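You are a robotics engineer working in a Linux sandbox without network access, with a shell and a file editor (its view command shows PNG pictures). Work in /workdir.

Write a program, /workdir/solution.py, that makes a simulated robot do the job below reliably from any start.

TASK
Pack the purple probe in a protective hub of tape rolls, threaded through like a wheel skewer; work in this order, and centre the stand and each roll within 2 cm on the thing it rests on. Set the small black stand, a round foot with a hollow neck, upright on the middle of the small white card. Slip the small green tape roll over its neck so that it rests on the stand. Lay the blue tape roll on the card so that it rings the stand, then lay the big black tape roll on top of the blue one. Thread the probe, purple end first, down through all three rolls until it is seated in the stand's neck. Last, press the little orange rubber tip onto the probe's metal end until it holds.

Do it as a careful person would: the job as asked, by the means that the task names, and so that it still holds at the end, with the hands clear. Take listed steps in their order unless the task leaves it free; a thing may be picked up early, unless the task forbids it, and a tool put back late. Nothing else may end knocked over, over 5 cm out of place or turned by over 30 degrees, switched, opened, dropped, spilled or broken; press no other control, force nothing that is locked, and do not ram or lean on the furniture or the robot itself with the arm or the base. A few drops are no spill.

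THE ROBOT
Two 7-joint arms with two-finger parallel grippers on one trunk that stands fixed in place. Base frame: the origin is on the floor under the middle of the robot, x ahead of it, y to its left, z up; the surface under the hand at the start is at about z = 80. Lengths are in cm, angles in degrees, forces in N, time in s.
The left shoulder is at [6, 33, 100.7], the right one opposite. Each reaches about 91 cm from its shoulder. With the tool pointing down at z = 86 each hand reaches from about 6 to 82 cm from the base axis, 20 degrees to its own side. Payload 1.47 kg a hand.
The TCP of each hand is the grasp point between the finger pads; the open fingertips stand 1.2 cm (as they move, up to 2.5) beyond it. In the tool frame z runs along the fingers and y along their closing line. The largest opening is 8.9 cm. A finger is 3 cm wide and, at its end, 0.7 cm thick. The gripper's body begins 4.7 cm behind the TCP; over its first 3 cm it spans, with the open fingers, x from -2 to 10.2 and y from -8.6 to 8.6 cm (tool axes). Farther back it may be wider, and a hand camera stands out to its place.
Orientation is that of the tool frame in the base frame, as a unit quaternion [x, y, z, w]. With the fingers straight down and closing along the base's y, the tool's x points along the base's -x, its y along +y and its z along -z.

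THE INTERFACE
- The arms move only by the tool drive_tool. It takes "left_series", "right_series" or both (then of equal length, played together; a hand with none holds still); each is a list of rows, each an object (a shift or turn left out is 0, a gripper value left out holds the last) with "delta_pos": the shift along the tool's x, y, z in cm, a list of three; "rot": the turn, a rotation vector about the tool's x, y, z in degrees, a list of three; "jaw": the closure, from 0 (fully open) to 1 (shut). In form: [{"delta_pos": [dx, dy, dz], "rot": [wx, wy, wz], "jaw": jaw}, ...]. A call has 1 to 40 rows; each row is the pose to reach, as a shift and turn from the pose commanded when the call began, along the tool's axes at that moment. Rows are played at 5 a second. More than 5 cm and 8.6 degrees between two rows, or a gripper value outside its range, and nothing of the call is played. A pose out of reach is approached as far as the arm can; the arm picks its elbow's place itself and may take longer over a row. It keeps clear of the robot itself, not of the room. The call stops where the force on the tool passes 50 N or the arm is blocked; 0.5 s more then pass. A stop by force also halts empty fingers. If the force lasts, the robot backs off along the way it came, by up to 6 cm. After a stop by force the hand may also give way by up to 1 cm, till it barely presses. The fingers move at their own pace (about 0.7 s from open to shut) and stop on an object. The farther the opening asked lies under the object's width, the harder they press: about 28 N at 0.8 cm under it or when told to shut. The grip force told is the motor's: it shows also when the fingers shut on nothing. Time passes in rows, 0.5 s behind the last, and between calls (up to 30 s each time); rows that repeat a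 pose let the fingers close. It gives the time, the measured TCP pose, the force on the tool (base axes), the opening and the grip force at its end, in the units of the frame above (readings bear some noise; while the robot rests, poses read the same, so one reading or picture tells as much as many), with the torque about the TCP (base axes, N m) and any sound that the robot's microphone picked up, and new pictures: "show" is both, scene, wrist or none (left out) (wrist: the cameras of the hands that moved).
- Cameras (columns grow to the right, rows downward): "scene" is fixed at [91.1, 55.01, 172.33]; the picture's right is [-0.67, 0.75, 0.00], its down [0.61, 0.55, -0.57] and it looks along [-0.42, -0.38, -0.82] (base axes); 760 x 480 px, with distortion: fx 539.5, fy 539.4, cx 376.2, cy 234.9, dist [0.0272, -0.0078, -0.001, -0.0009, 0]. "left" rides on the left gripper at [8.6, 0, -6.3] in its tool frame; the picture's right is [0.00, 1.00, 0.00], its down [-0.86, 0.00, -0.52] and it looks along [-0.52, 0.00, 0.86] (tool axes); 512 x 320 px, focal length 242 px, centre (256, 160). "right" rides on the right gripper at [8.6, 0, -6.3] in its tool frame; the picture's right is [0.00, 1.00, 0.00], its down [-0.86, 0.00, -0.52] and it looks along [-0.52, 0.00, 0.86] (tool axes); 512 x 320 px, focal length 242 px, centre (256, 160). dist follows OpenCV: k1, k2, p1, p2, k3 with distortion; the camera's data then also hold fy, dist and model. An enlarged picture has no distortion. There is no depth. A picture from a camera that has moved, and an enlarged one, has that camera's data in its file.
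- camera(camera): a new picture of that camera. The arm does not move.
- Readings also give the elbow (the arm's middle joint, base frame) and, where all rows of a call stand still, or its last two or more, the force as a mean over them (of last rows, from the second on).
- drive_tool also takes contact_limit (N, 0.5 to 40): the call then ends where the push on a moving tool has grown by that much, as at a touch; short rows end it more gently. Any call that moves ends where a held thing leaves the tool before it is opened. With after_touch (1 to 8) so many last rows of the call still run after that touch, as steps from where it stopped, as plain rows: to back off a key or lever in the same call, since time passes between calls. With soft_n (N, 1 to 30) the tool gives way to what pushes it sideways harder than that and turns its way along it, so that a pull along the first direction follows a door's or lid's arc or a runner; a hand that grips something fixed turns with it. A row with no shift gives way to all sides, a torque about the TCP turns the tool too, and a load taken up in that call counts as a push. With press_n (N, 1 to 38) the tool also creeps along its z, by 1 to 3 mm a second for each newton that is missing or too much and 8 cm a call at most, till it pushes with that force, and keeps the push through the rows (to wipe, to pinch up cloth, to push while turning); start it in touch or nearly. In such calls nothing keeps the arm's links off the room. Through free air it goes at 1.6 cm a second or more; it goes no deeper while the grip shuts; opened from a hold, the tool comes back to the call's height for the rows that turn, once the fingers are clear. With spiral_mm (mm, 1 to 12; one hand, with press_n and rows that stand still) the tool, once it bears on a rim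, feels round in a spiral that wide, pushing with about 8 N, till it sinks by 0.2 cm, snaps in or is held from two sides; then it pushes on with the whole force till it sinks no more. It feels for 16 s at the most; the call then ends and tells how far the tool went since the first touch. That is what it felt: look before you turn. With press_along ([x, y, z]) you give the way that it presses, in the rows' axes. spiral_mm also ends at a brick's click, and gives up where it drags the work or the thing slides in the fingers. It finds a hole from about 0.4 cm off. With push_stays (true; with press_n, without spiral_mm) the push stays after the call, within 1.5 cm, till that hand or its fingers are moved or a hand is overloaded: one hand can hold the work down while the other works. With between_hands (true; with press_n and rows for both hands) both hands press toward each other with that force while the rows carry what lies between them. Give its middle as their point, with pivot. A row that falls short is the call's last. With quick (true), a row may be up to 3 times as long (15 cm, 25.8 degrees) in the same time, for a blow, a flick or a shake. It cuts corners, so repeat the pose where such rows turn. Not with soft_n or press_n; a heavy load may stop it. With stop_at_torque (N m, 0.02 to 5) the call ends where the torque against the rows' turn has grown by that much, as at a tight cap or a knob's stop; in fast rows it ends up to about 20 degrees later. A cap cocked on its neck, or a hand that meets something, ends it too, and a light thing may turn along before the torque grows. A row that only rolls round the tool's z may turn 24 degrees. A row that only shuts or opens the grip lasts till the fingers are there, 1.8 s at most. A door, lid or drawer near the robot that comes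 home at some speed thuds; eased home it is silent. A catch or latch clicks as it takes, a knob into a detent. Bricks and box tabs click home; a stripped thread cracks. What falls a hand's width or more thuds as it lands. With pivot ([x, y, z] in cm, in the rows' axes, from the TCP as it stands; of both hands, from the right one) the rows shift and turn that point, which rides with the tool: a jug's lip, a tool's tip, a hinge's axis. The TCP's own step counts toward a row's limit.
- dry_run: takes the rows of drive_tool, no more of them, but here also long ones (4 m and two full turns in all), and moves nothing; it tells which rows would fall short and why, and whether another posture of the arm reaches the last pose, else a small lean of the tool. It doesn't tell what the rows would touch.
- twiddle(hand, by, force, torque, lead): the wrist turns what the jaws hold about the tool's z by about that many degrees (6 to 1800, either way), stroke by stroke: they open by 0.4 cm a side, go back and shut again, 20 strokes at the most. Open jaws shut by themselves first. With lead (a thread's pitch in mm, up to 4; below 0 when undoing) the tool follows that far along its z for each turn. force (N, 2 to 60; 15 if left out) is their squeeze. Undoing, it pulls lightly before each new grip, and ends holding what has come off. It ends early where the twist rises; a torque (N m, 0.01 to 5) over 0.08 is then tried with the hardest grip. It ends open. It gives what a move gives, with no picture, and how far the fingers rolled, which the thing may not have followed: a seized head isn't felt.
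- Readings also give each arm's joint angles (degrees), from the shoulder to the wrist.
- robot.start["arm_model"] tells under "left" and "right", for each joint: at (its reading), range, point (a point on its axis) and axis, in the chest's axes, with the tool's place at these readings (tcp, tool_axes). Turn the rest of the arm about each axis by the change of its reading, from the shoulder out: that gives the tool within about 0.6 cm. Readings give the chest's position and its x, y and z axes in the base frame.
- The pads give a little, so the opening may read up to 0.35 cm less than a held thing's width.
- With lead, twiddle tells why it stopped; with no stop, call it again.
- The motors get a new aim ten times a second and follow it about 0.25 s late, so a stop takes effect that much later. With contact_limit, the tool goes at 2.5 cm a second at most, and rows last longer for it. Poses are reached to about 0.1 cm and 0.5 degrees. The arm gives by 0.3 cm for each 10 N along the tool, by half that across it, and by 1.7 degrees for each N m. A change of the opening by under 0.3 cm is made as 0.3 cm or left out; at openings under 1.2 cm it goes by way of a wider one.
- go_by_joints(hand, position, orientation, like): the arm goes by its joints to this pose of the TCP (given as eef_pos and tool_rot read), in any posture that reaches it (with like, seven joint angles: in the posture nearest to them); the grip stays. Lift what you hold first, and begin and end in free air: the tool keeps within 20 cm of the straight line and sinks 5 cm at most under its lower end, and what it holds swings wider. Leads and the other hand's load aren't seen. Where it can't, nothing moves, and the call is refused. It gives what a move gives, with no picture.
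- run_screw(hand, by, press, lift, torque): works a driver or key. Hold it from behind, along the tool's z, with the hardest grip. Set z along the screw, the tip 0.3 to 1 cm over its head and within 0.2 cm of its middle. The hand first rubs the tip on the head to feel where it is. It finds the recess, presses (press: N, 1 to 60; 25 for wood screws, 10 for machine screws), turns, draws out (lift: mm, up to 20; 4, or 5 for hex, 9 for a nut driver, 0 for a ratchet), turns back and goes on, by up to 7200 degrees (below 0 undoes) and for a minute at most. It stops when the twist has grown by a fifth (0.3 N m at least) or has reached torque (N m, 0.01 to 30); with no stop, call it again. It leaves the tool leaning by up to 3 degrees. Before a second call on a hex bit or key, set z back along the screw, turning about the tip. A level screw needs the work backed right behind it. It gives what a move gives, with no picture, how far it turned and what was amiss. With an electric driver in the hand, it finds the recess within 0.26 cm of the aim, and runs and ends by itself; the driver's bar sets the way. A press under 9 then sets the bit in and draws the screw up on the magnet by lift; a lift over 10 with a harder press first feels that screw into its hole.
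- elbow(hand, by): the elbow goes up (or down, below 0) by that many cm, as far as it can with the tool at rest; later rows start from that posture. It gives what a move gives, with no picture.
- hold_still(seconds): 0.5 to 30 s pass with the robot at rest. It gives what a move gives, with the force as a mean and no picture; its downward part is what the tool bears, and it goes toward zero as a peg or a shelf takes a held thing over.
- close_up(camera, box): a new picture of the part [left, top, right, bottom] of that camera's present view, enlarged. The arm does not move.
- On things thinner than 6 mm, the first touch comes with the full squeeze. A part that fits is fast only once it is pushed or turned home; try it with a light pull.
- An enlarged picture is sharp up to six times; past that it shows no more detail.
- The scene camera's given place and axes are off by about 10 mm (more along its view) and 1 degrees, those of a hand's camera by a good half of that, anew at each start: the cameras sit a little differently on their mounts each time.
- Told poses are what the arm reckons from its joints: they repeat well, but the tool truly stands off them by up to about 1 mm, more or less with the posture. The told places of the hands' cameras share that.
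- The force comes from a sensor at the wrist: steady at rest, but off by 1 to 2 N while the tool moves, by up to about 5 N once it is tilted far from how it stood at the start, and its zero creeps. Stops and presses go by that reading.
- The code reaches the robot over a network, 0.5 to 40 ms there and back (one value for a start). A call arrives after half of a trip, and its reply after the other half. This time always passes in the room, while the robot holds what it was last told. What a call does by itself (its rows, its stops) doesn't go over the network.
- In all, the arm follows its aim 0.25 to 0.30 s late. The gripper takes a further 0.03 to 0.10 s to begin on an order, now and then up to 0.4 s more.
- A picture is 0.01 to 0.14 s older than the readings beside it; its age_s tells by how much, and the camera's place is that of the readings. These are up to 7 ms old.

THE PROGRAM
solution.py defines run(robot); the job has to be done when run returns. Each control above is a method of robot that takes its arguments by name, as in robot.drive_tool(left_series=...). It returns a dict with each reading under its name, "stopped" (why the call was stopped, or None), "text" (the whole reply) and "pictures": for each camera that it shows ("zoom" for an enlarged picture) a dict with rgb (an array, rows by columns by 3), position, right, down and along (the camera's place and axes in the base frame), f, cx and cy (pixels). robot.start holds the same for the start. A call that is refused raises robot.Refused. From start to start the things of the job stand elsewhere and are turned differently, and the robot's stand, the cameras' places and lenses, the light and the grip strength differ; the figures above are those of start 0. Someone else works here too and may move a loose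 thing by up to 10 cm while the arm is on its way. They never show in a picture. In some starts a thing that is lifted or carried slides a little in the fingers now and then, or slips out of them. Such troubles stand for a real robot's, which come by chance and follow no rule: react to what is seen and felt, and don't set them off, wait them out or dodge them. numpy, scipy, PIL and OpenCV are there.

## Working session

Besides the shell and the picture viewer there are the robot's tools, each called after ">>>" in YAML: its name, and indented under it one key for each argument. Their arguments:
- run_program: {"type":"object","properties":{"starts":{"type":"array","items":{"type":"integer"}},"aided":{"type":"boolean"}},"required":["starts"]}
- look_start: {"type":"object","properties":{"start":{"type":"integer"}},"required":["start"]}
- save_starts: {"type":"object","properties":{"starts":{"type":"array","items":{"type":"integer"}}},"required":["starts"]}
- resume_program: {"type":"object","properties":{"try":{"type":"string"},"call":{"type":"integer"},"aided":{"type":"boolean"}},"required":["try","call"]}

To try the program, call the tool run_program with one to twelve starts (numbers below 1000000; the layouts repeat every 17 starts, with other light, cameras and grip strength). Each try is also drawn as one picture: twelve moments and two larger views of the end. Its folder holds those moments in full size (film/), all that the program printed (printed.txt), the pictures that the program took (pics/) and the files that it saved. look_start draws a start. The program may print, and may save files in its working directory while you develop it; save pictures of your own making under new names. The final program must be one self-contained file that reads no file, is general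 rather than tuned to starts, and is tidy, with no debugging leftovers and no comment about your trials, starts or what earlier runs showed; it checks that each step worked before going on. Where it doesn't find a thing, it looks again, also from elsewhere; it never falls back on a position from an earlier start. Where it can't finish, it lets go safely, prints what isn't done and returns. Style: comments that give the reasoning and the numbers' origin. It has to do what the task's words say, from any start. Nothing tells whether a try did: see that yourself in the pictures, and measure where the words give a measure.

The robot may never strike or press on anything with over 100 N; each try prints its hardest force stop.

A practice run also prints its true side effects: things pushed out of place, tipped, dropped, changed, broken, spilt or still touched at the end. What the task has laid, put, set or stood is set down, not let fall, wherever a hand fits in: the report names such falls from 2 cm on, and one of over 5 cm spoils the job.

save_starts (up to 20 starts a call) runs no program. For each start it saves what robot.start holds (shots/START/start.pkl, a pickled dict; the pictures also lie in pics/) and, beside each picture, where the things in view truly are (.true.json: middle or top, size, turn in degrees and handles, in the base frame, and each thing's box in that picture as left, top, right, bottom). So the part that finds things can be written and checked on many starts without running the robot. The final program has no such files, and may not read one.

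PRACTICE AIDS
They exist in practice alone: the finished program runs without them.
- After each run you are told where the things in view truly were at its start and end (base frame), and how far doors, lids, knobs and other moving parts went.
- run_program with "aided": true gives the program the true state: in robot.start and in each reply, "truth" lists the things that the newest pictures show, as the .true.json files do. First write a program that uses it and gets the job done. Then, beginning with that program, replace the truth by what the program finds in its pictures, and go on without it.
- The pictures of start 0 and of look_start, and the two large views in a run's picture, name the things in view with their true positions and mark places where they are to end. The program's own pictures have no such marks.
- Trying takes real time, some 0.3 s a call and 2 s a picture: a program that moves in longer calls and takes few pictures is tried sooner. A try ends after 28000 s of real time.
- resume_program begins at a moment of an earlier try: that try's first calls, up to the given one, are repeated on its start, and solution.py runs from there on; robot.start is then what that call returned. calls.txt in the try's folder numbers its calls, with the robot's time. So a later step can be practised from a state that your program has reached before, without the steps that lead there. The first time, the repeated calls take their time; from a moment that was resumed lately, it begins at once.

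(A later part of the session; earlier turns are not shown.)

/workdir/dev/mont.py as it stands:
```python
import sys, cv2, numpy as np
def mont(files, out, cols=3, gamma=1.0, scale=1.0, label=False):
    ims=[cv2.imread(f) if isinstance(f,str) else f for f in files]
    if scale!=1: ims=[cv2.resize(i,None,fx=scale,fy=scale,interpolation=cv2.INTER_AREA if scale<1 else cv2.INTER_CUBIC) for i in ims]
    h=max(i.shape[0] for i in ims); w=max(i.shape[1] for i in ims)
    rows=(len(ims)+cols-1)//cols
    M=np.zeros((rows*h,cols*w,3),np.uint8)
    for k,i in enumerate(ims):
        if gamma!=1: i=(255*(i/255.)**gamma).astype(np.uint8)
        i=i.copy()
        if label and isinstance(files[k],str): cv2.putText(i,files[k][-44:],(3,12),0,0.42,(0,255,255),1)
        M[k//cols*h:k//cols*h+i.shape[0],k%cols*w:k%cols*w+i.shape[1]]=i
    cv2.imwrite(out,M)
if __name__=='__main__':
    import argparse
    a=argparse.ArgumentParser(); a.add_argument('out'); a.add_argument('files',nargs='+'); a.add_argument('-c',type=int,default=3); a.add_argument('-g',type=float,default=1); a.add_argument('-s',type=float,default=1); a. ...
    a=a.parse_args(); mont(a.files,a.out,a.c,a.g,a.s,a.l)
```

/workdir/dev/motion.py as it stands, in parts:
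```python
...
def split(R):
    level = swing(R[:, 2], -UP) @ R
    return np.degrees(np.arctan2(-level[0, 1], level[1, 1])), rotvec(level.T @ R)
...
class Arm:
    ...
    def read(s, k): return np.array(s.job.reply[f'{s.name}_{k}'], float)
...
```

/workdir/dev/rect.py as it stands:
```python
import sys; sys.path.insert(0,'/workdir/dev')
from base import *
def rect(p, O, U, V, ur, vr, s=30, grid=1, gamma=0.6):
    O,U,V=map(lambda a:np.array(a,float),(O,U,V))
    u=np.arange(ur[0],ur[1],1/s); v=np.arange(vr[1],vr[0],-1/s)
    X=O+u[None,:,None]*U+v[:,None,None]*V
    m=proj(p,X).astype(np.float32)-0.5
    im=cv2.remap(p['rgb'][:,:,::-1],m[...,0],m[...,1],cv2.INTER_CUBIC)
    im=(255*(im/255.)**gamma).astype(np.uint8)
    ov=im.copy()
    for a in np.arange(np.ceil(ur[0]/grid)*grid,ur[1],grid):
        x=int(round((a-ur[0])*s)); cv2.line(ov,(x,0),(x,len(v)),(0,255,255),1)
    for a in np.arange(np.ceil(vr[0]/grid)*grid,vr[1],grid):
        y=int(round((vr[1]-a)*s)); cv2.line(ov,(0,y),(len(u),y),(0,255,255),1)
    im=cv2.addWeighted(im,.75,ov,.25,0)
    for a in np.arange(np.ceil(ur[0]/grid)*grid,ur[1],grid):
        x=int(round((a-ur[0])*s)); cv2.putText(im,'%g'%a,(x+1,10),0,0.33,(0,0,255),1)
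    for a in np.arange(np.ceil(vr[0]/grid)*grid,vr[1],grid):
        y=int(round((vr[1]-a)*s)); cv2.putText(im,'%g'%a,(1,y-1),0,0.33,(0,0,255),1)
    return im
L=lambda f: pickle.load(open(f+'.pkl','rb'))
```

View /tmp/m1.png

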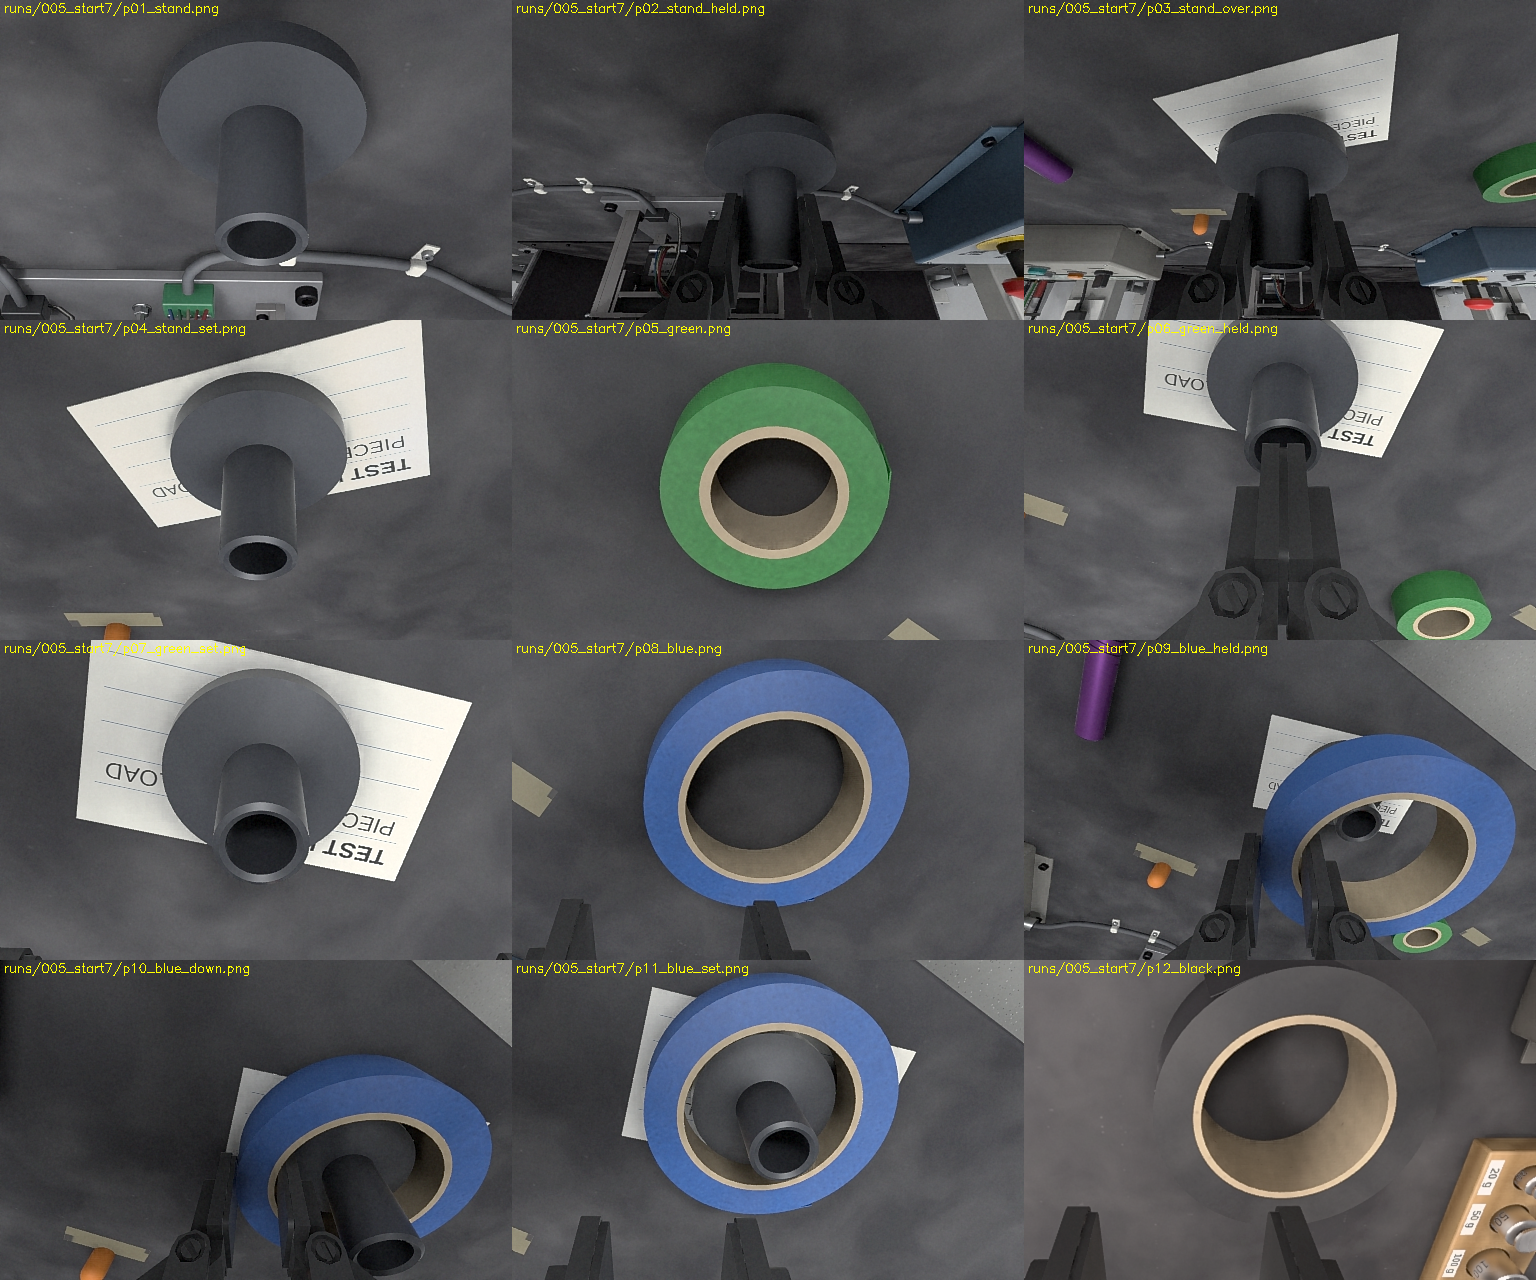

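View /tmp/m2.png

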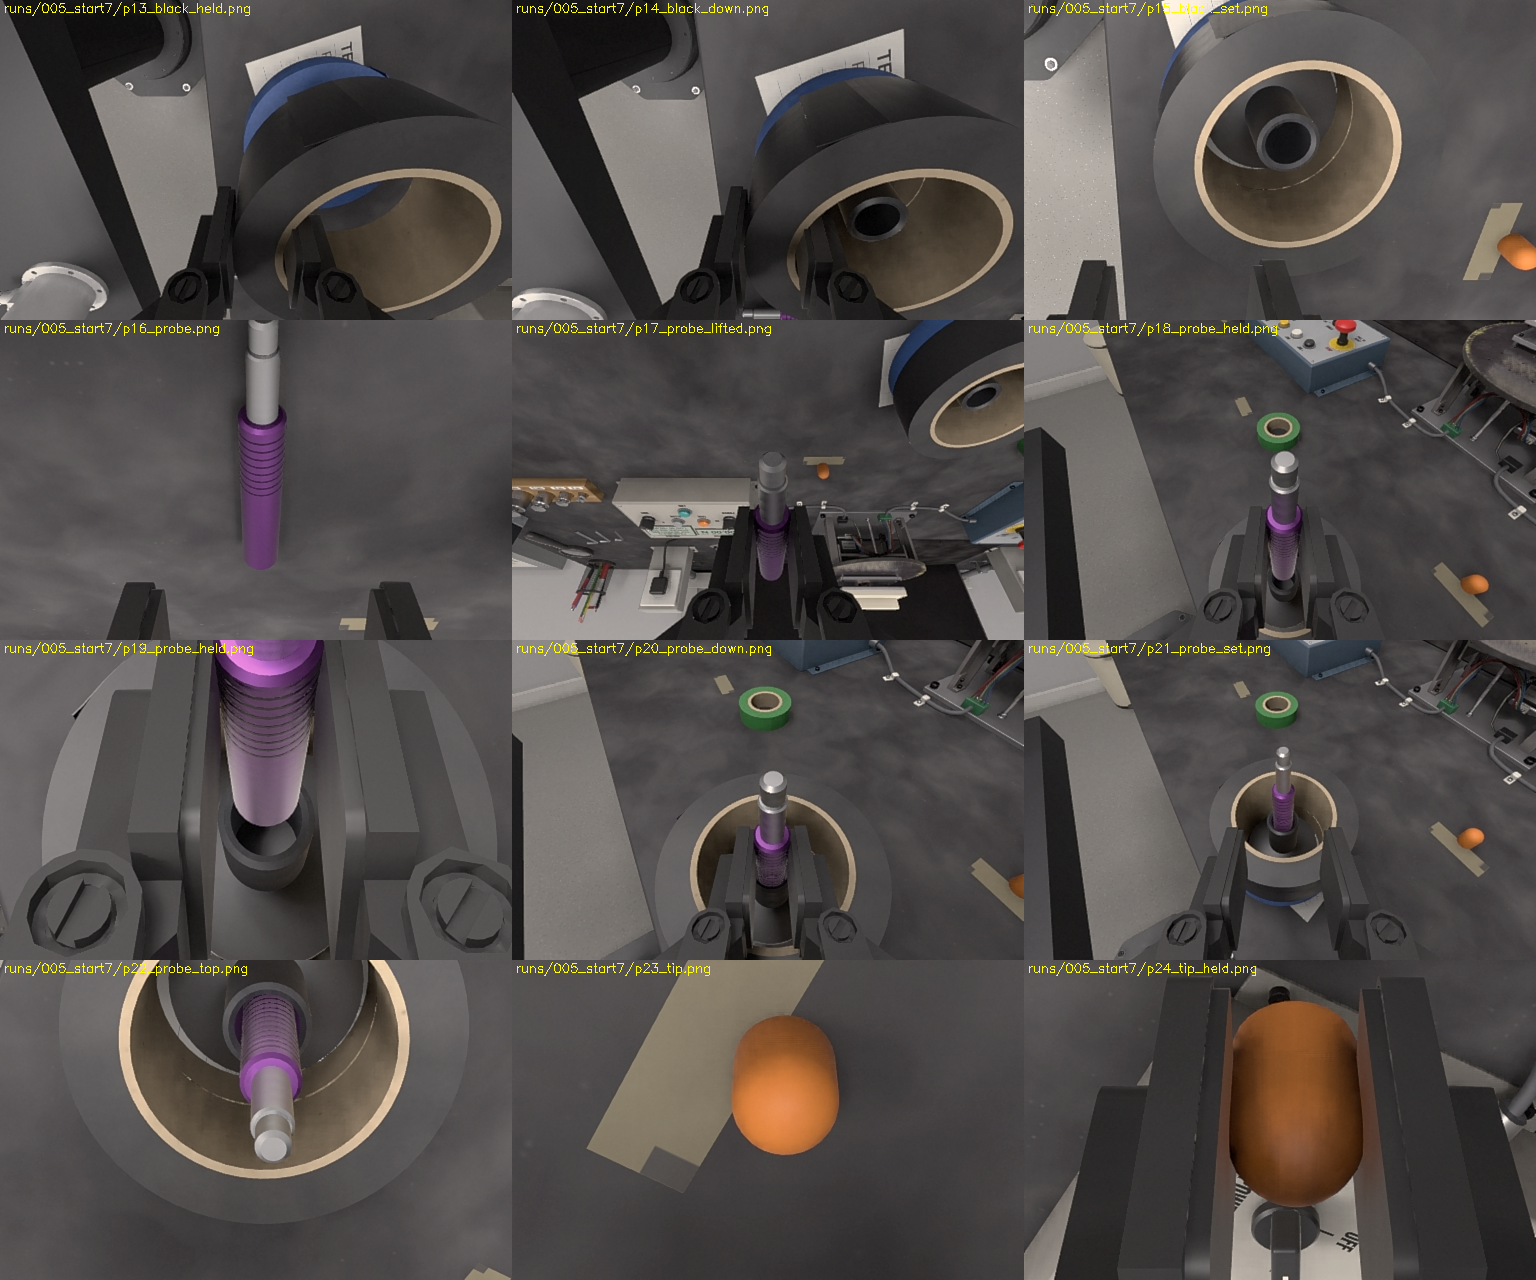

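View /workdir/start0/pics/000_scene.png

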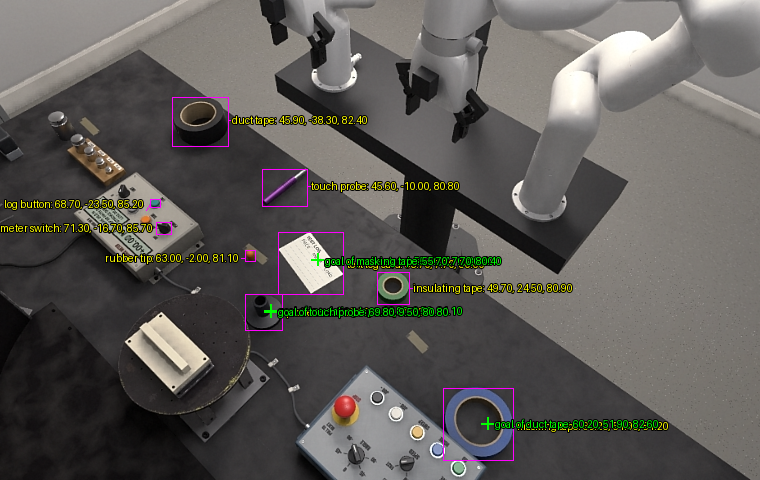

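```bash
cd /workdir; cat > /tmp/c.py <<'E'
import sys; sys.path.insert(0,'/workdir/dev')
from base import *
import json,glob
for s in range(17):
    st=pickle.load(open(f'shots/{s}/start.pkl','rb'))
    out=[]
    for c in ('scene','left','right'):
        p=st['pictures'][c]; im=p['rgb'].astype(float)
        g=im[...,1]; m=(g>30)&(g<200)
        hp=im[...,1]-cv2.GaussianBlur(im[...,1],(0,0),1.2)
        out.append('%s g%3d r%.2f b%.2f n%.1f f%.0f %s'%(c[0],np.median(g),np.median(im[...,0][m]/g[m]),np.median(im[...,2][m]/g[m]),1.48*np.median(abs(hp)),p['f'],'D' if 'dist' in p else ''))
    T={t['name']:t for t in json.load(open(glob.glob(f'shots/{s}/pics/*scene.true.json')[0]))['things']}
    print(s,' | '.join(out), T['stop knob']['centre'] if 'stop knob' in T else None)
print(st['pictures']['scene'].keys(), st['pictures']['left'].keys())
for k,t in T.items(): print(t)
print(st['arm_model']['left']['range'])
E
python3 /tmp/c.py
```

```text
0 s g 83 r1.03 b1.00 n1.2 f540 D | l g 55 r1.12 b0.95 n1.3 f242  | r g 57 r1.06 b0.98 n1.7 f242  None
1 s g 64 r1.03 b1.00 n1.9 f629 D | l g 52 r1.02 b1.00 n1.5 f242  | r g 49 r1.05 b1.00 n1.1 f242  [69.3, 24.9, 87.9]
2 s g 68 r1.06 b0.97 n1.1 f476 D | l g 56 r1.05 b0.99 n1.0 f242  | r g 54 r1.10 b0.95 n1.9 f242  [74.3, 34.9, 87.9]
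3 s g 69 r0.96 b1.08 n1.1 f515 D | l g 49 r1.04 b1.02 n1.2 f242  | r g 47 r1.05 b1.02 n1.7 f242  [69.3, 29.9, 87.9]
4 s g 79 r1.04 b0.98 n2.0 f653 D | l g 62 r1.06 b0.99 n1.0 f242  | r g 50 r1.04 b1.00 n1.3 f242  [69.3, 34.9, 87.9]
5 s g 64 r1.06 b0.98 n2.4 f571 D | l g 50 r1.08 b1.00 n0.8 f242  | r g 47 r1.00 b1.03 n0.9 f242  [74.3, 24.9, 87.9]
6 s g 65 r1.08 b0.96 n1.5 f653 D | l g 54 r1.07 b0.96 n2.2 f242  | r g 54 r1.02 b0.99 n2.7 f242  [69.3, 29.9, 87.9]
7 s g 69 r1.01 b0.99 n2.3 f653 D | l g 52 r1.00 b1.04 n1.6 f242  | r g 52 r1.06 b1.00 n1.0 f242  [69.3, 24.9, 87.9]
8 s g 81 r1.02 b1.02 n2.2 f621 D | l g 55 r1.08 b0.95 n2.2 f242  | r g 60 r1.02 b1.00 n1.3 f242  None
9 s g 66 r1.03 b1.03 n1.7 f634 D | l g 47 r1.00 b1.11 n1.2 f242  | r g 56 r0.98 b1.11 n1.0 f242  [69.3, 29.9, 87.9]
10 s g 70 r1.02 b1.01 n1.0 f500 D | l g 57 r1.02 b1.02 n2.5 f242  | r g 53 r1.00 b1.02 n1.2 f242  None
11 s g 61 r0.94 b1.06 n2.0 f632 D | l g 51 r0.97 b1.08 n1.0 f242  | r g 50 r1.00 b1.08 n1.1 f242  [74.3, 29.9, 87.9]
12 s g 94 r1.01 b1.03 n2.4 f418 D | l g 74 r0.98 b1.00 n1.9 f242  | r g 64 r1.02 b1.04 n1.2 f242  None
13 s g 77 r1.05 b1.03 n1.2 f652 D | l g 49 r1.07 b1.00 n1.1 f242  | r g 61 r1.09 b1.00 n1.7 f242  [74.3, 24.9, 87.9]
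14 s g 70 r1.03 b1.02 n1.4 f653 D | l g 65 r1.03 b1.02 n1.3 f242  | r g 58 r1.03 b1.02 n1.2 f242  None
15 s g 79 r0.99 b1.04 n1.2 f607 D | l g 70 r1.05 b1.00 n1.7 f242  | r g 70 r1.04 b1.00 n1.3 f242  [79.3, 29.9, 87.9]
16 s g 89 r1.04 b1.05 n1.2 f467 D | l g 67 r1.04 b1.05 n1.0 f242  | r g 59 r1.03 b1.06 n1.4 f242  [79.3, 34.9, 87.9]
dict_keys(['position', 'right', 'down', 'along', 'f', 'cx', 'cy', 'fy', 'dist', 'model', 'age_s', 'rgb']) dict_keys(['position', 'right', 'down', 'along', 'f', 'cx', 'cy', 'age_s', 'rgb'])
{'name': 'probe stand', 'centre': [75.1, 5.5, 82.7], 'size': [6.8, 6.8, 5.5], 'yaw': -130.0, 'tilt': 0, 'foot_top_z': [80.0, 85.5], 'box': [478, 230, 510, 263]}
{'name': 'test log card', 'centre': [54.2, 17.6, 80.0], 'size': [12.7, 7.6, 0.1], 'yaw': -113.0, 'tilt': 0, 'foot_top_z': [80.0, 80.1], 'box': [406, 173, 463, 208]}
{'name': 'insulating tape', 'centre': [64.6, 42.5, 80.9], 'size': [6.2, 6.2, 1.9], 'yaw': 93.0, 'tilt': 0, 'foot_top_z': [80.0, 81.9], 'box': [496, 139, 520, 158]}
{'name': 'masking tape', 'centre': [68.7, 19.9, 81.2], 'size': [11.2, 11.2, 2.5], 'yaw': 75.0, 'tilt': 0, 'foot_top_z': [80.0, 82.5], 'box': [468, 182, 516, 220]}
{'name': 'duct tape', 'centre': [53.0, -44.6, 82.4], 'size': [11.5, 11.5, 4.8], 'yaw': 162.0, 'tilt': 0, 'foot_top_z': [80.0, 84.8], 'box': [233, 342, 304, 417]}
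{'name': 'touch probe', 'centre': [50.6, -10.0, 80.8], 'size': [1.6, 1.6, 12.8], 'yaw': -90.0, 'tilt': 90, 'foot_top_z': [80.0, 81.6], 'box': [339, 240, 390, 266]}
{'name': 'probe stand well', 'top': [75.1, 5.5, 80.8], 'size': [2.0, 2.0], 'yaw': -130.0}
{'name': 'rubber tip', 'centre': [68.0, -2.0, 81.1], 'size': [1.6, 1.6, 2.2], 'yaw': -90.0, 'tilt': 0, 'foot_top_z': [80.0, 82.2], 'box': [446, 253, 455, 263]}
{'name': 'log button', 'centre': [73.7, -23.5, 85.2], 'handles': [[73.7, -23.5, 85.6]], 'moves': 'slides', 'axis': [0.0, 0.0, -1.0], 'now': -0.0, 'shut_open': [0.0, 0.4], 'box': [426, 327, 436, 337]}
{'name': 'meter switch', 'centre': [76.3, -16.7, 85.7], 'handles': [[76.3, -16.7, 86.2]], 'moves': 'turns', 'axis': [0.0, 0.0, -1.0], 'pivot': [76.3, -16.7, 84.8], 'now': 60.0, 'shut_open': [0.0, 60.0], 'box': [454, 302, 466, 316]}
{'name': 'tare button', 'centre': [77.5, -21.3, 85.2], 'handles': [[77.5, -21.3, 85.6]], 'moves': 'slides', 'axis': [0.0, 0.0, -1.0], 'now': -0.0, 'shut_open': [0.0, 0.4], 'box': [450, 327, 460, 337]}
{'name': 'clear button', 'centre': [77.5, -25.7, 85.2], 'handles': [[77.5, -25.7, 85.6]], 'moves': 'slides', 'axis': [0.0, 0.0, -1.0], 'now': -0.0, 'shut_open': [0.0, 0.4], 'box': [440, 346, 450, 357]}
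{'name': 'unit dial', 'centre': [76.3, -30.3, 85.7], 'handles': [[76.3, -30.3, 86.2]], 'moves': 'turns', 'axis': [0.0, 0.0, -1.0], 'pivot': [76.3, -30.3, 84.8], 'now': -40.0, 'shut_open': [-40.0, 40.0], 'box': [420, 361, 434, 375]}
{'name': 'plus jog button', 'centre': [74.2, 37.3, 85.6], 'handles': [[74.2, 37.3, 86.0]], 'moves': 'slides', 'axis': [0.0, 0.0, -1.0], 'now': -0.0, 'shut_open': [0.0, 0.4], 'box': [537, 152, 545, 158]}
{'name': 'minus jog button', 'centre': [74.2, 41.3, 85.6], 'handles': [[74.2, 41.3, 86.0]], 'moves': 'slides', 'axis': [0.0, 0.0, -1.0], 'now': -0.0, 'shut_open': [0.0, 0.4], 'box': [541, 144, 549, 150]}
{'name': 'stop knob', 'centre': [79.3, 34.9, 87.9], 'handles': [[79.3, 34.9, 88.3]], 'moves': 'slides', 'axis': [0.0, 0.0, -1.0], 'now': 0.0, 'shut_open': [0.0, 0.8], 'box': [553, 153, 568, 167]}
[[-175.0, 175.0], [-116.0, 118.0], [-175.0, 175.0], [-3.0, 181.0], [-175.0, 175.0], [-95.0, 178.0], [-175.0, 175.0]]
```

```bash
cd /workdir; cat > /tmp/c.py <<'E'
import sys; sys.path.insert(0,'/workdir/dev')
from rect import *
from mont import mont
ims=[]
for s in range(17):
    st=pickle.load(open(f'shots/{s}/start.pkl','rb'))
    p=st['pictures']['scene']
    im=rect(p,[0,0,82],[0,-1,0],[1,0,0],(-70,70),(30,100),s=3.6,grid=1000,gamma=0.7)
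    cv2.putText(im,str(s),(5,25),0,0.7,(0,255,255),2)
    ims.append(im)
mont(ims,'/tmp/m1.png',3)
E
python3 /tmp/c.py
```

```text
(no output)
```

View /tmp/m1.png

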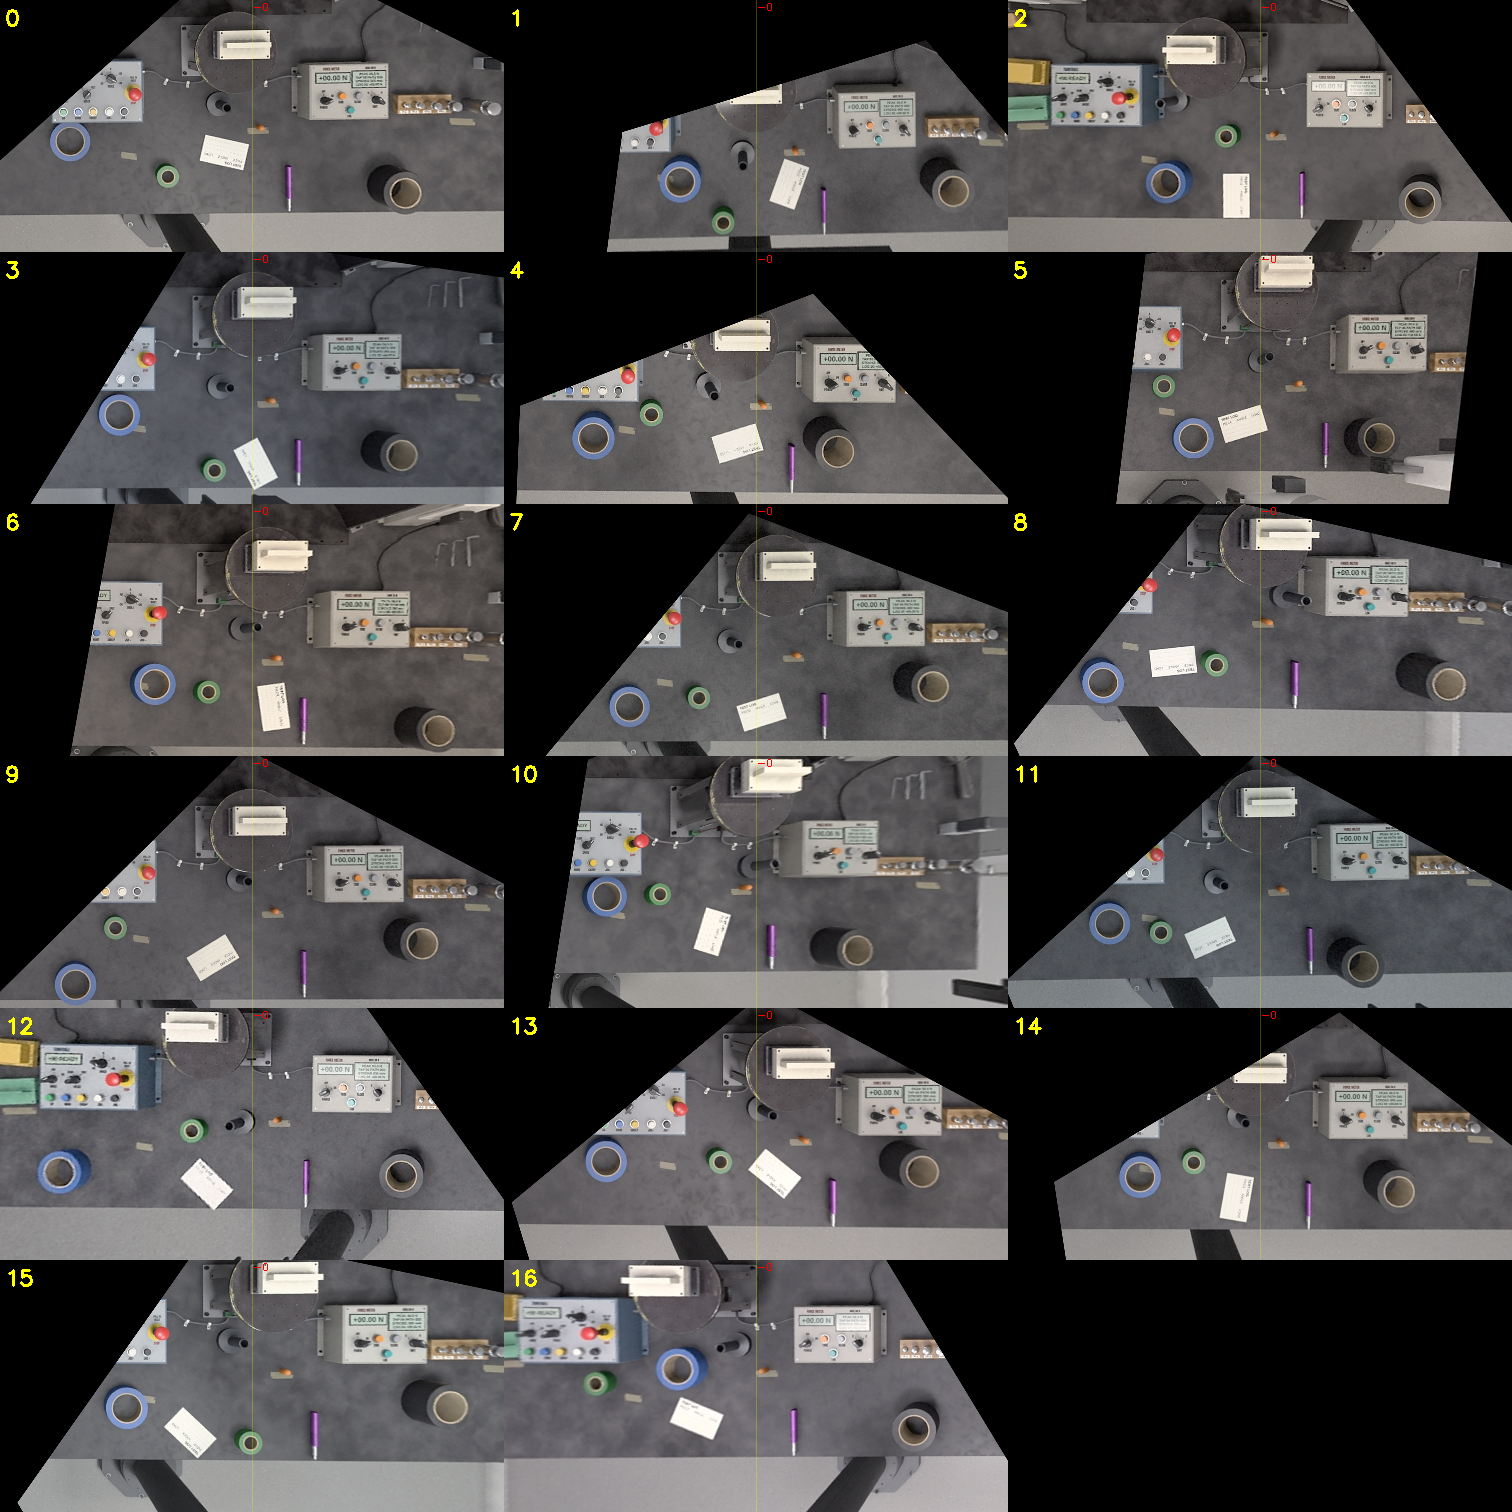

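```bash
mkdir -p /workdir/dev/src; cd /workdir/dev/src; cat > a_geometry.py <<'E'
"""Pack the touch probe in a hub of tape rolls.

Every thing is found by fitting its outline to camera pictures. Each step of the job is a loop:
look, take the thing, look at it in the fingers, measure where it goes, set it down by feel, and
look whether it is there. Lengths are in cm, angles in degrees, forces in N.
"""
from itertools import product

import cv2
import numpy as np
from scipy.spatial.transform import Rotation

# ---------------------------------------------------------------------------- geometry

X, Y, UP = np.eye(3)
TOOL_DOWN = np.diag([-1.0, 1.0, -1.0])


def rot(vector):
    return cv2.Rodrigues(np.radians(np.asarray(vector, float)))[0]


def rotvec(R):
    return Rotation.from_matrix(R).as_rotvec(degrees=True)


def norm(v):
    return np.linalg.norm(v, axis=-1)


def unit(v):
    return v / np.maximum(norm(v), 1e-9)[..., None]


def wrap(angle):
    return (angle + 180) % 360 - 180


def heading(v):
    return np.degrees(np.arctan2(v[1], v[0]))


def angle(a, b):
    return np.degrees(np.arctan2(norm(np.cross(a, b)), a @ b))


def swing(a, b):
    """The shortest turn that takes direction a to direction b."""
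    return rot(unit(np.cross(a, b)) * angle(a, b))


def attitude(yaw, tilt=0.0):
    """Fingers down, then tilted about their closing line; above 0 the camera comes out on top."""
    return rot([0, 0, yaw]) @ TOOL_DOWN @ rot([0, tilt, 0])


def yaw_and_lean(R):
    """Split a tool orientation into attitude(yaw) and the rotation vector that follows it."""
    plumb = swing(R[:, 2], -UP) @ R
    return heading(plumb[:, 1]) - 90, rotvec(plumb.T @ R)


class Pose:
    """A place and an orientation. A thing's pose has its origin under it and z along its axis."""

    def __init__(self, p=(0, 0, 0), R=np.eye(3)):
        self.p, self.R = np.array(p, float), R

    def __matmul__(self, other):
        return Pose(self.to_world(other.p), self.R @ other.R)

    def __add__(self, shift):
        return Pose(self.p + shift, self.R)

    @property
    def axis(self):
        return self.R[:, 2]

    @property
    def inverse(self):
        return Pose(-self.p @ self.R, self.R.T)

    def along(self, distance):
        return self.p + distance * self.axis

    def to_world(self, points):
        return points @ self.R.T + self.p

    def to_local(self, points):
        return (points - self.p) @ self.R


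class Solid:
    """Boxes (two corners) and tubes about z (bottom, top, inner and outer radius) in one frame."""

    def __init__(self, boxes=(), tubes=()):
        self.boxes, self.tubes = [np.array(box, float) for box in boxes], tubes

    def distance(self, points):
        """How far each point lies outside; below 0 inside."""
        r, h = np.hypot(points[..., 0], points[..., 1]), points[..., 2]
        gaps = [np.maximum(low - points, points - high) for low, high in self.boxes]
        gaps += [np.stack([np.maximum(h0 - h, h - h1), np.maximum(r0 - r if r0 else -r1, r - r1)], -1)
                 for h0, h1, r0, r1 in self.tubes]
        return np.min([norm(np.maximum(g, 0)) + np.minimum(g.max(-1), 0) for g in gaps], axis=0)


def turned(profile, count=64):
    """Points on the circles of a turned part, from (height, radius) pairs."""
    a = np.linspace(0, 2 * np.pi, count, endpoint=False)
    return np.vstack([np.c_[r * np.cos(a), r * np.sin(a), np.full(count, h)] for h, r in profile])


E
cat > b_things.py <<'E'
# ---------------------------------------------------------------------------- the things

# What stands out at an outline, from white-balanced red, green and blue.
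SHADES = {
    "light": lambda r, g, b: (r + g + b) / 3,
    "dark": lambda r, g, b: -(r + g + b) / 3,
    "core": lambda r, g, b: r,
    "hole": lambda r, g, b: -r,
    "metal": lambda r, g, b: np.minimum(g, b),
    "green": lambda r, g, b: g - (r + b) / 2,
    "blue": lambda r, g, b: b - r,
    "purple": lambda r, g, b: np.minimum(r, b) - g,
    "orange": lambda r, g, b: r - np.maximum(g, b),
    "red": lambda r, g, b: r - 2 * np.maximum(g, b),
}


class Thing:
    """A thing's shape, and where it was last seen.

    Each outline is (points, shade): the convex hull of those points in a picture, inside which
    that shade is higher. With the shade None it may be lighter or darker than what is around it.
    """

    def __init__(self, name, height, radius, solid, outlines, mouth=None):
        self.name, self.height, self.radius = name, height, radius
        self.solid, self.outlines, self.mouth = solid, outlines, mouth
        self.skin = turned([(h, radius) for h in np.linspace(0, height, int(height // 1.5) + 2)],
                           int(8 + 3 * radius))
        self.pose = None

    def middle(self, pose=None):
        return (pose or self.pose).along(self.height / 2)


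def tape_roll(name, height, bore, core, radius, shade):
    return Thing(name, height, radius, Solid(tubes=[(0, height, bore, radius)]),
                 [(turned([(height, bore)]), "hole"), (turned([(height, core)]), "core"),
                  (turned([(0, radius), (height, radius)]), shade)], mouth=[0, 1])


def make_things():
    """The sizes were measured on the parts themselves."""
    corners = np.array([[x, y, 0.05] for x in (-6.35, 6.35) for y in (-3.81, 3.81)])
    card = Thing("card", 0.1, 7.4, Solid(boxes=[[(-6.35, -3.81, 0), (6.35, 3.81, 0.1)]]),
                 [(corners, "light")])
    stand = Thing("stand", 5.5, 3.4, Solid(tubes=[(0, 0.8, 0, 3.4), (0, 5.5, 1.0, 1.35)]),
                  [(turned([(5.5, 1.0)]), "dark"), (turned([(1.0, 1.35), (5.5, 1.35)]), None),
                   (turned([(0, 3.4), (0.6, 3.4)]), None)], mouth=[0])
    green = tape_roll("green roll", 1.9, 1.7, 2.0, 3.1, "green")
    blue = tape_roll("blue roll", 2.5, 3.8, 4.1, 5.6, "blue")
    black = tape_roll("black roll", 4.8, 3.8, 4.1, 5.75, None)
    probe = Thing("probe", 12.8, 0.8, Solid(tubes=[(0, 9.2, 0, 0.8), (9.2, 12.8, 0, 0.5)]),
                  [(turned([(0, 0.7), (0.1, 0.8), (9.0, 0.8), (9.2, 0.6)]), "purple"),
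                   (turned([(9.2, 0.5), (11.8, 0.5), (12.7, 0.4), (12.8, 0.3)]), "metal")])
    dome = [(1.4 + 0.8 * np.sin(a), 0.8 * np.cos(a)) for a in np.linspace(0, np.pi / 2, 10)]
    tip = Thing("rubber tip", 2.2, 0.8, Solid(tubes=[(0, 2.2, 0, 0.8)]),
                [(turned([(0, 0.7), (0.3, 0.8)] + dome), "orange")])
    return card, stand, green, blue, black, probe, tip


E
cat > c_vision.py <<'E'
# ---------------------------------------------------------------------------- seeing


def white_balance(rgb):
    """Gains that make the picture's commonest hue, the grey of bench and floor, neutral."""
    pixels = rgb.reshape(-1, 3).astype(np.float32)
    pixels = pixels[(pixels.min(1) > 25) & (pixels.max(1) < 200)]
    return 1 / np.median(pixels / pixels.mean(1, keepdims=True), axis=0)


class View:
    """A picture and its camera, whose frame has the picture's right, down and along as axes."""

    def __init__(self, picture, gains, mount=Pose(), tool=None, blockers=()):
        self.focal = np.array([picture["f"], picture.get("fy", picture["f"])])
        self.centre = np.array([picture["cx"], picture["cy"]]) - 0.5
        rgb = picture["rgb"]
        if "dist" in picture:
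            lens = np.eye(3)
            lens[:2] = np.c_[np.diag(self.focal), self.centre]
            rgb = cv2.undistort(rgb, lens, np.array(picture["dist"]))
        self.rgb = rgb.astype(np.float32) * gains
        self.size = np.array(rgb.shape[1::-1])
        axes = np.column_stack([picture[name] for name in ("right", "down", "along")])
        self.told = Pose(picture["position"], Rotation.from_matrix(axes).as_matrix())
        self.pose = self.told @ mount
        self.tool = tool
        self.blockers = list(blockers)
        self.shades = {}

    def shade(self, name):
        """That shade over the whole picture, and the grain of its slope."""
        if name not in self.shades:
            image = cv2.GaussianBlur(SHADES[name](*cv2.split(self.rgb)), (0, 0), 0.8)
            self.shades[name] = image, 0.15 + 1.5 * np.median(np.abs(np.diff(image)))
        return self.shades[name]

    def project(self, points):
        local = self.pose.to_local(points)
        return self.centre + self.focal * local[..., :2] / np.maximum(local[..., 2:], 0.5)

    def scale(self, points):
        """Pixels per cm at these points."""
        return self.focal[0] / np.maximum(self.pose.to_local(points)[..., 2], 0.5)

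    def rays(self, pixels):
        flat = (pixels - self.centre) / self.focal
        return np.concatenate([flat, np.ones_like(flat[..., :1])], -1) @ self.pose.R.T

    def on_level(self, pixels, z):
        rays = self.rays(pixels)
        return self.pose.p + rays * (z - self.pose.p[2]) / np.minimum(rays[..., 2:], -1e-3)

    def shows(self, points, but=None):
        """Which points lie in the picture with nothing but that solid in front of them."""
        pixels = self.project(points)
        shown = np.all((pixels > 3) & (pixels < self.size - 4), axis=-1)
        sight = points[:, None] + unit(self.pose.p - points)[:, None] * np.arange(0.1, 12, 0.25)[:, None]
        for solid, pose in self.blockers:
            if solid is not but:
                shown &= solid.distance(pose.to_local(sight)).min(1) > 0.03
        return shown


def sample(image, pixels):
    return cv2.remap(image, pixels.astype(np.float32), None, cv2.INTER_LINEAR,
                     borderMode=cv2.BORDER_REPLICATE)


def trace(view, points, count=72):
    """Places spread evenly round the hull of the points as seen, and its outward normals."""
    hull = points[cv2.convexHull(view.project(points).astype(np.float32), returnPoints=False)[:, 0]]
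    hull = np.vstack([hull, hull[:1]])
    steps = np.diff(view.project(hull), axis=0)
    run = np.r_[0, np.cumsum(norm(steps))]
    at = (np.arange(count) + 0.5) * run[-1] / count
    side = np.clip(np.searchsorted(run, at) - 1, 0, max(len(steps) - 1, 0))
    places = np.column_stack([np.interp(at, run, coordinate) for coordinate in hull.T])
    return places, unit(steps[side])[:, ::-1] * [1, -1]


def find_edges(thing, pose, view, reach):
    """Look up to `reach` to both sides of the thing's outlines for the steepest edge.

    Gives, for each place that is in view: the place, the normal of the plane through the camera
    and the edge, the pixels per cm there, and how far the edge stands out of the grain (0 to 1).
    """
    found = []
    for points, shade in thing.outlines:
        places, normals = trace(view, pose.to_world(points))
        shown = view.shows(places, but=thing.solid)
        if not shown.any():
            continue
        places, normals = places[shown], normals[shown]
        image, grain = view.shade(shade or "light")
        pixels, scale, tangents = view.project(places), view.scale(places), normals[:, ::-1] * [1, -1]
        step = np.maximum(reach * scale / 14, 0.25)
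        offsets = np.arange(-15, 16) * step[:, None]
        lines = pixels[:, None] + offsets[..., None] * normals[:, None]
        profile = np.mean([sample(image, lines + k * tangents[:, None]) for k in (-1.5, 0, 1.5)], axis=0)
        fall = (profile[:, :-2] - profile[:, 2:]) / np.minimum(2 * step, 2)[:, None]
        fall = np.maximum(fall, 0) if shade else np.abs(fall)
        peak = np.argmax(fall * np.hanning(41)[6:-6], axis=1)[:, None]
        near = np.abs(np.arange(29) - peak) * step[:, None] <= np.maximum(step, 1.5)[:, None]
        height = np.take_along_axis(fall, peak, 1)
        crest = np.maximum(fall - 0.5 * height, 0) * near + 1e-9
        edge = pixels + normals * ((crest * offsets[:, 1:-1]).sum(1) / crest.sum(1))[:, None]
        planes = unit(np.cross(view.rays(edge), view.rays(edge + tangents)))
        found.append((places, planes, scale, np.clip(height[:, 0] / grain / 2 - 0.75, 0, 1)))
    return [np.concatenate(part) for part in zip(*found)] or [np.zeros((0, 3))] * 2 + [np.zeros(0)] * 2


def fit(thing, seed, views, slack, reach=0.6, axes=np.eye(3)):
    """Move the thing from the seed pose till its outlines lie on the edges in the views.

    `slack` tells how far the seed may be off: three shifts and three turns about `axes`. Gives the
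    pose, and the share of the outline in view that has an edge on it.
    """
    basis = np.kron(np.eye(2), axes) * np.r_[slack[:3], np.radians(slack[3:])]
    pivot, change, pose = thing.middle(seed), np.zeros(6), seed
    for width in np.geomspace(reach, 0.1, 6):
        edges = [find_edges(thing, pose, view, width) for view in views]
        places, planes, scale, clear = (np.concatenate(part) for part in zip(*edges))
        if len(places) < 15 * len(views):
            return seed, 0.0
        eyes = np.concatenate([np.tile(view.pose.p, (len(e[0]), 1)) for view, e in zip(views, edges)])
        misses = np.sum(planes * (places - eyes), axis=1)
        slopes = np.c_[planes, np.cross(places - thing.middle(pose), planes)] @ basis
        misses -= slopes @ change
        tolerance = np.maximum(0.3 * width, 0.8 / scale)
        # Neighbouring places err together, so each counts as if it were 0.4 mm and a pixel off.
        trust = clear / (0.04 ** 2 + 1 / scale ** 2)
        for _ in range(4):
            weights = trust / (1 + ((misses + slopes @ change) / tolerance) ** 2) ** 2
            change = -np.linalg.solve(slopes.T * weights @ slopes + np.eye(6), slopes.T * weights @ misses)
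        motion = basis @ change
        turn = rot(np.degrees(motion[3:]))
        pose = Pose(pivot + motion[:3] + turn @ (seed.p - pivot), turn @ seed.R)
    on_edge = np.abs(misses + slopes @ change) < np.maximum(0.06, 1 / scale)
    return pose, float(np.mean(clear * on_edge))


E
cat > /workdir/dev/build.py <<'E'
import glob,sys
src=''.join(open(f).read() for f in sorted(glob.glob('/workdir/dev/src/[a-y]_*.py')))
open('/workdir/dev/core.py','w').write(src)
if len(sys.argv)>1:
    extra=''.join(open(f).read() for f in sys.argv[1:] if f!='final')
    open('/workdir/solution.py','w').write(src+extra)
E
cat > /workdir/dev/tools.py <<'E'
import sys; sys.path.insert(0,'/workdir/dev')
from core import *
import pickle, json, glob
from mont import mont
NAMES=dict(zip(['card','stand','green roll','blue roll','black roll','probe','rubber tip'],['test log card','probe stand','insulating tape','masking tape','duct tape','touch probe','rubber tip']))
def truth_pose(th,T):
    t=T[NAMES[th.name]]; c=np.array(t['centre'],float)
    if th.name=='probe' and t['tilt']>60: R=swing(UP,-X)
    else: R=rot([0,0,t['yaw'] if th.name=='card' else 0])
    return Pose(c-R[:,2]*th.height/2,R)
def overlay(view,items,zoom=2,gamma=0.7,reach=0.1,crop=True):
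    im=np.clip(view.rgb[:,:,::-1],0,255); im=(255*(im/255)**gamma).astype(np.uint8)
    allp=np.vstack([view.project(p.to_world(o)) for th,p in items for o,_ in th.outlines])
    if crop:
        c=(allp.min(0)+allp.max(0))/2; h=max((allp.max(0)-allp.min(0)).max()*0.58,8); zoom=200/h
        M=np.array([[zoom,0,200-zoom*c[0]],[0,zoom,200-zoom*c[1]]]); size=(400,400)
    else:
        M=np.array([[zoom,0,0],[0,zoom,0.]]); size=tuple(int(v) for v in view.size*zoom)
    im=cv2.warpAffine(im,M,size,flags=cv2.INTER_CUBIC)
    for th,p in items:
        for o,sh in th.outlines:
            pl,n=trace(view,p.to_world(o)); ok=view.shows(pl,but=th.solid)
            for u,k in zip(view.project(pl)@M[:,:2].T+M[:,2],ok):
                if abs(u).max()<5000: cv2.circle(im,(int(u[0]*16),int(u[1]*16)),14,(0,255,255) if k else (0,0,255),-1,cv2.LINE_AA,4)
    return im
def label(im,*lines):
    for i,s in enumerate(lines): cv2.putText(im,s,(3,13+14*i),0,0.43,(0,0,0),3); cv2.putText(im,s,(3,13+14*i),0,0.43,(255,255,255),1)
    return im
E
cd /workdir; python3 dev/build.py; cat > /tmp/t.py <<'E'
import sys; sys.path.insert(0,'/workdir/dev')
from tools import *
import time
card,stand,green,blue,black,probe,tip=make_things()
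st=pickle.load(open('shots/7/start.pkl','rb'))
print(st['left_eef_pos'],st['left_tool_rot'],{k:v for k,v in st['pictures']['left'].items() if k!='rgb'})
ims=[]
for f,th in [('p01_stand',stand),('p04_stand_set',stand),('p04_stand_set',card),('p05_green',green),('p07_green_set',stand),('p08_blue',blue),('p12_black',black),('p16_probe',probe),('p19_probe_held',probe),('p18_probe_held',probe),('p22_probe_top',probe),('p23_tip',tip)]:
    d=pickle.load(open(f'runs/005_start7/{f}.pkl','rb')); T={t['name']:t for t in d['truth']}
    v=View(d['p'],white_balance(st['pictures'][d['cam']]['rgb']))
    s=truth_pose(th,T); t0=time.time()
    p,q=fit(th,s,[v],[1,1,1,1,1,5],reach=1.0)
    p,q=fit(th,p,[v],[1,1,1,1,1,5],reach=0.4)
    print(f,th.name,(p.p-s.p).round(2),rotvec(p.R@s.R.T).round(1),round(q,2),round(time.time()-t0,3))
    ims.append(label(overlay(v,[(th,p)]),f'{f} {q:.2f}'))
mont(ims,'/tmp/m1.png',4)
E
python3 /tmp/t.py
```

```text
[39.69, 23.82, 104.21] [0.0, 1.0, 0.0, 0.0] {'position': array([ 31.08,  23.87, 110.6 ]), 'right': array([-0.0019,  1.    , -0.0027]), 'down': array([0.856 , 0.003 , 0.5171]), 'along': array([ 0.5171, -0.0013, -0.856 ]), 'f': 242.4, 'cx': 256.0, 'cy': 160.0, 'age_s': 0.085}
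p01_stand stand [0.09 0.19 0.04] [ 0.2  0.2 -1. ] 0.68 0.035
p04_stand_set stand [ 0.12  0.16 -0.02] [0.2 0.3 0.2] 0.74 0.037
p04_stand_set card [0.03 0.12 0.08] [0.3 0.1 0.1] 0.88 0.016
p05_green green roll [-0.08  0.13  0.17] [ 0.8 -1.   1.3] 1.0 0.035
p07_green_set stand [-0.04  0.1   0.33] [ 1.4 -1.9 -0.8] 0.75 0.029
p08_blue blue roll [-0.04  0.11  0.04] [0.  0.2 0.7] 0.99 0.039
p12_black black roll [0.19 0.47 0.15] [ 0.  -0.  -2.2] 0.88 0.031
p16_probe probe [-0.34  0.01 -0.49] [-0.  -0.8  0.3] 0.92 0.024
p19_probe_held probe [ 0.4   0.06 -0.98] [-0.6  0.2  0.1] 0.88 0.024
p18_probe_held probe [ 0.34 -0.03 -0.14] [-2.   0.4  0.6] 0.63 0.024
p22_probe_top probe [-0.25  0.26  0.11] [-1.3  0.1 -1.2] 0.74 0.022
p23_tip rubber tip [-0.35  0.65  0.45] [ 1.3  0.7 -0.3] 1.0 0.017
```

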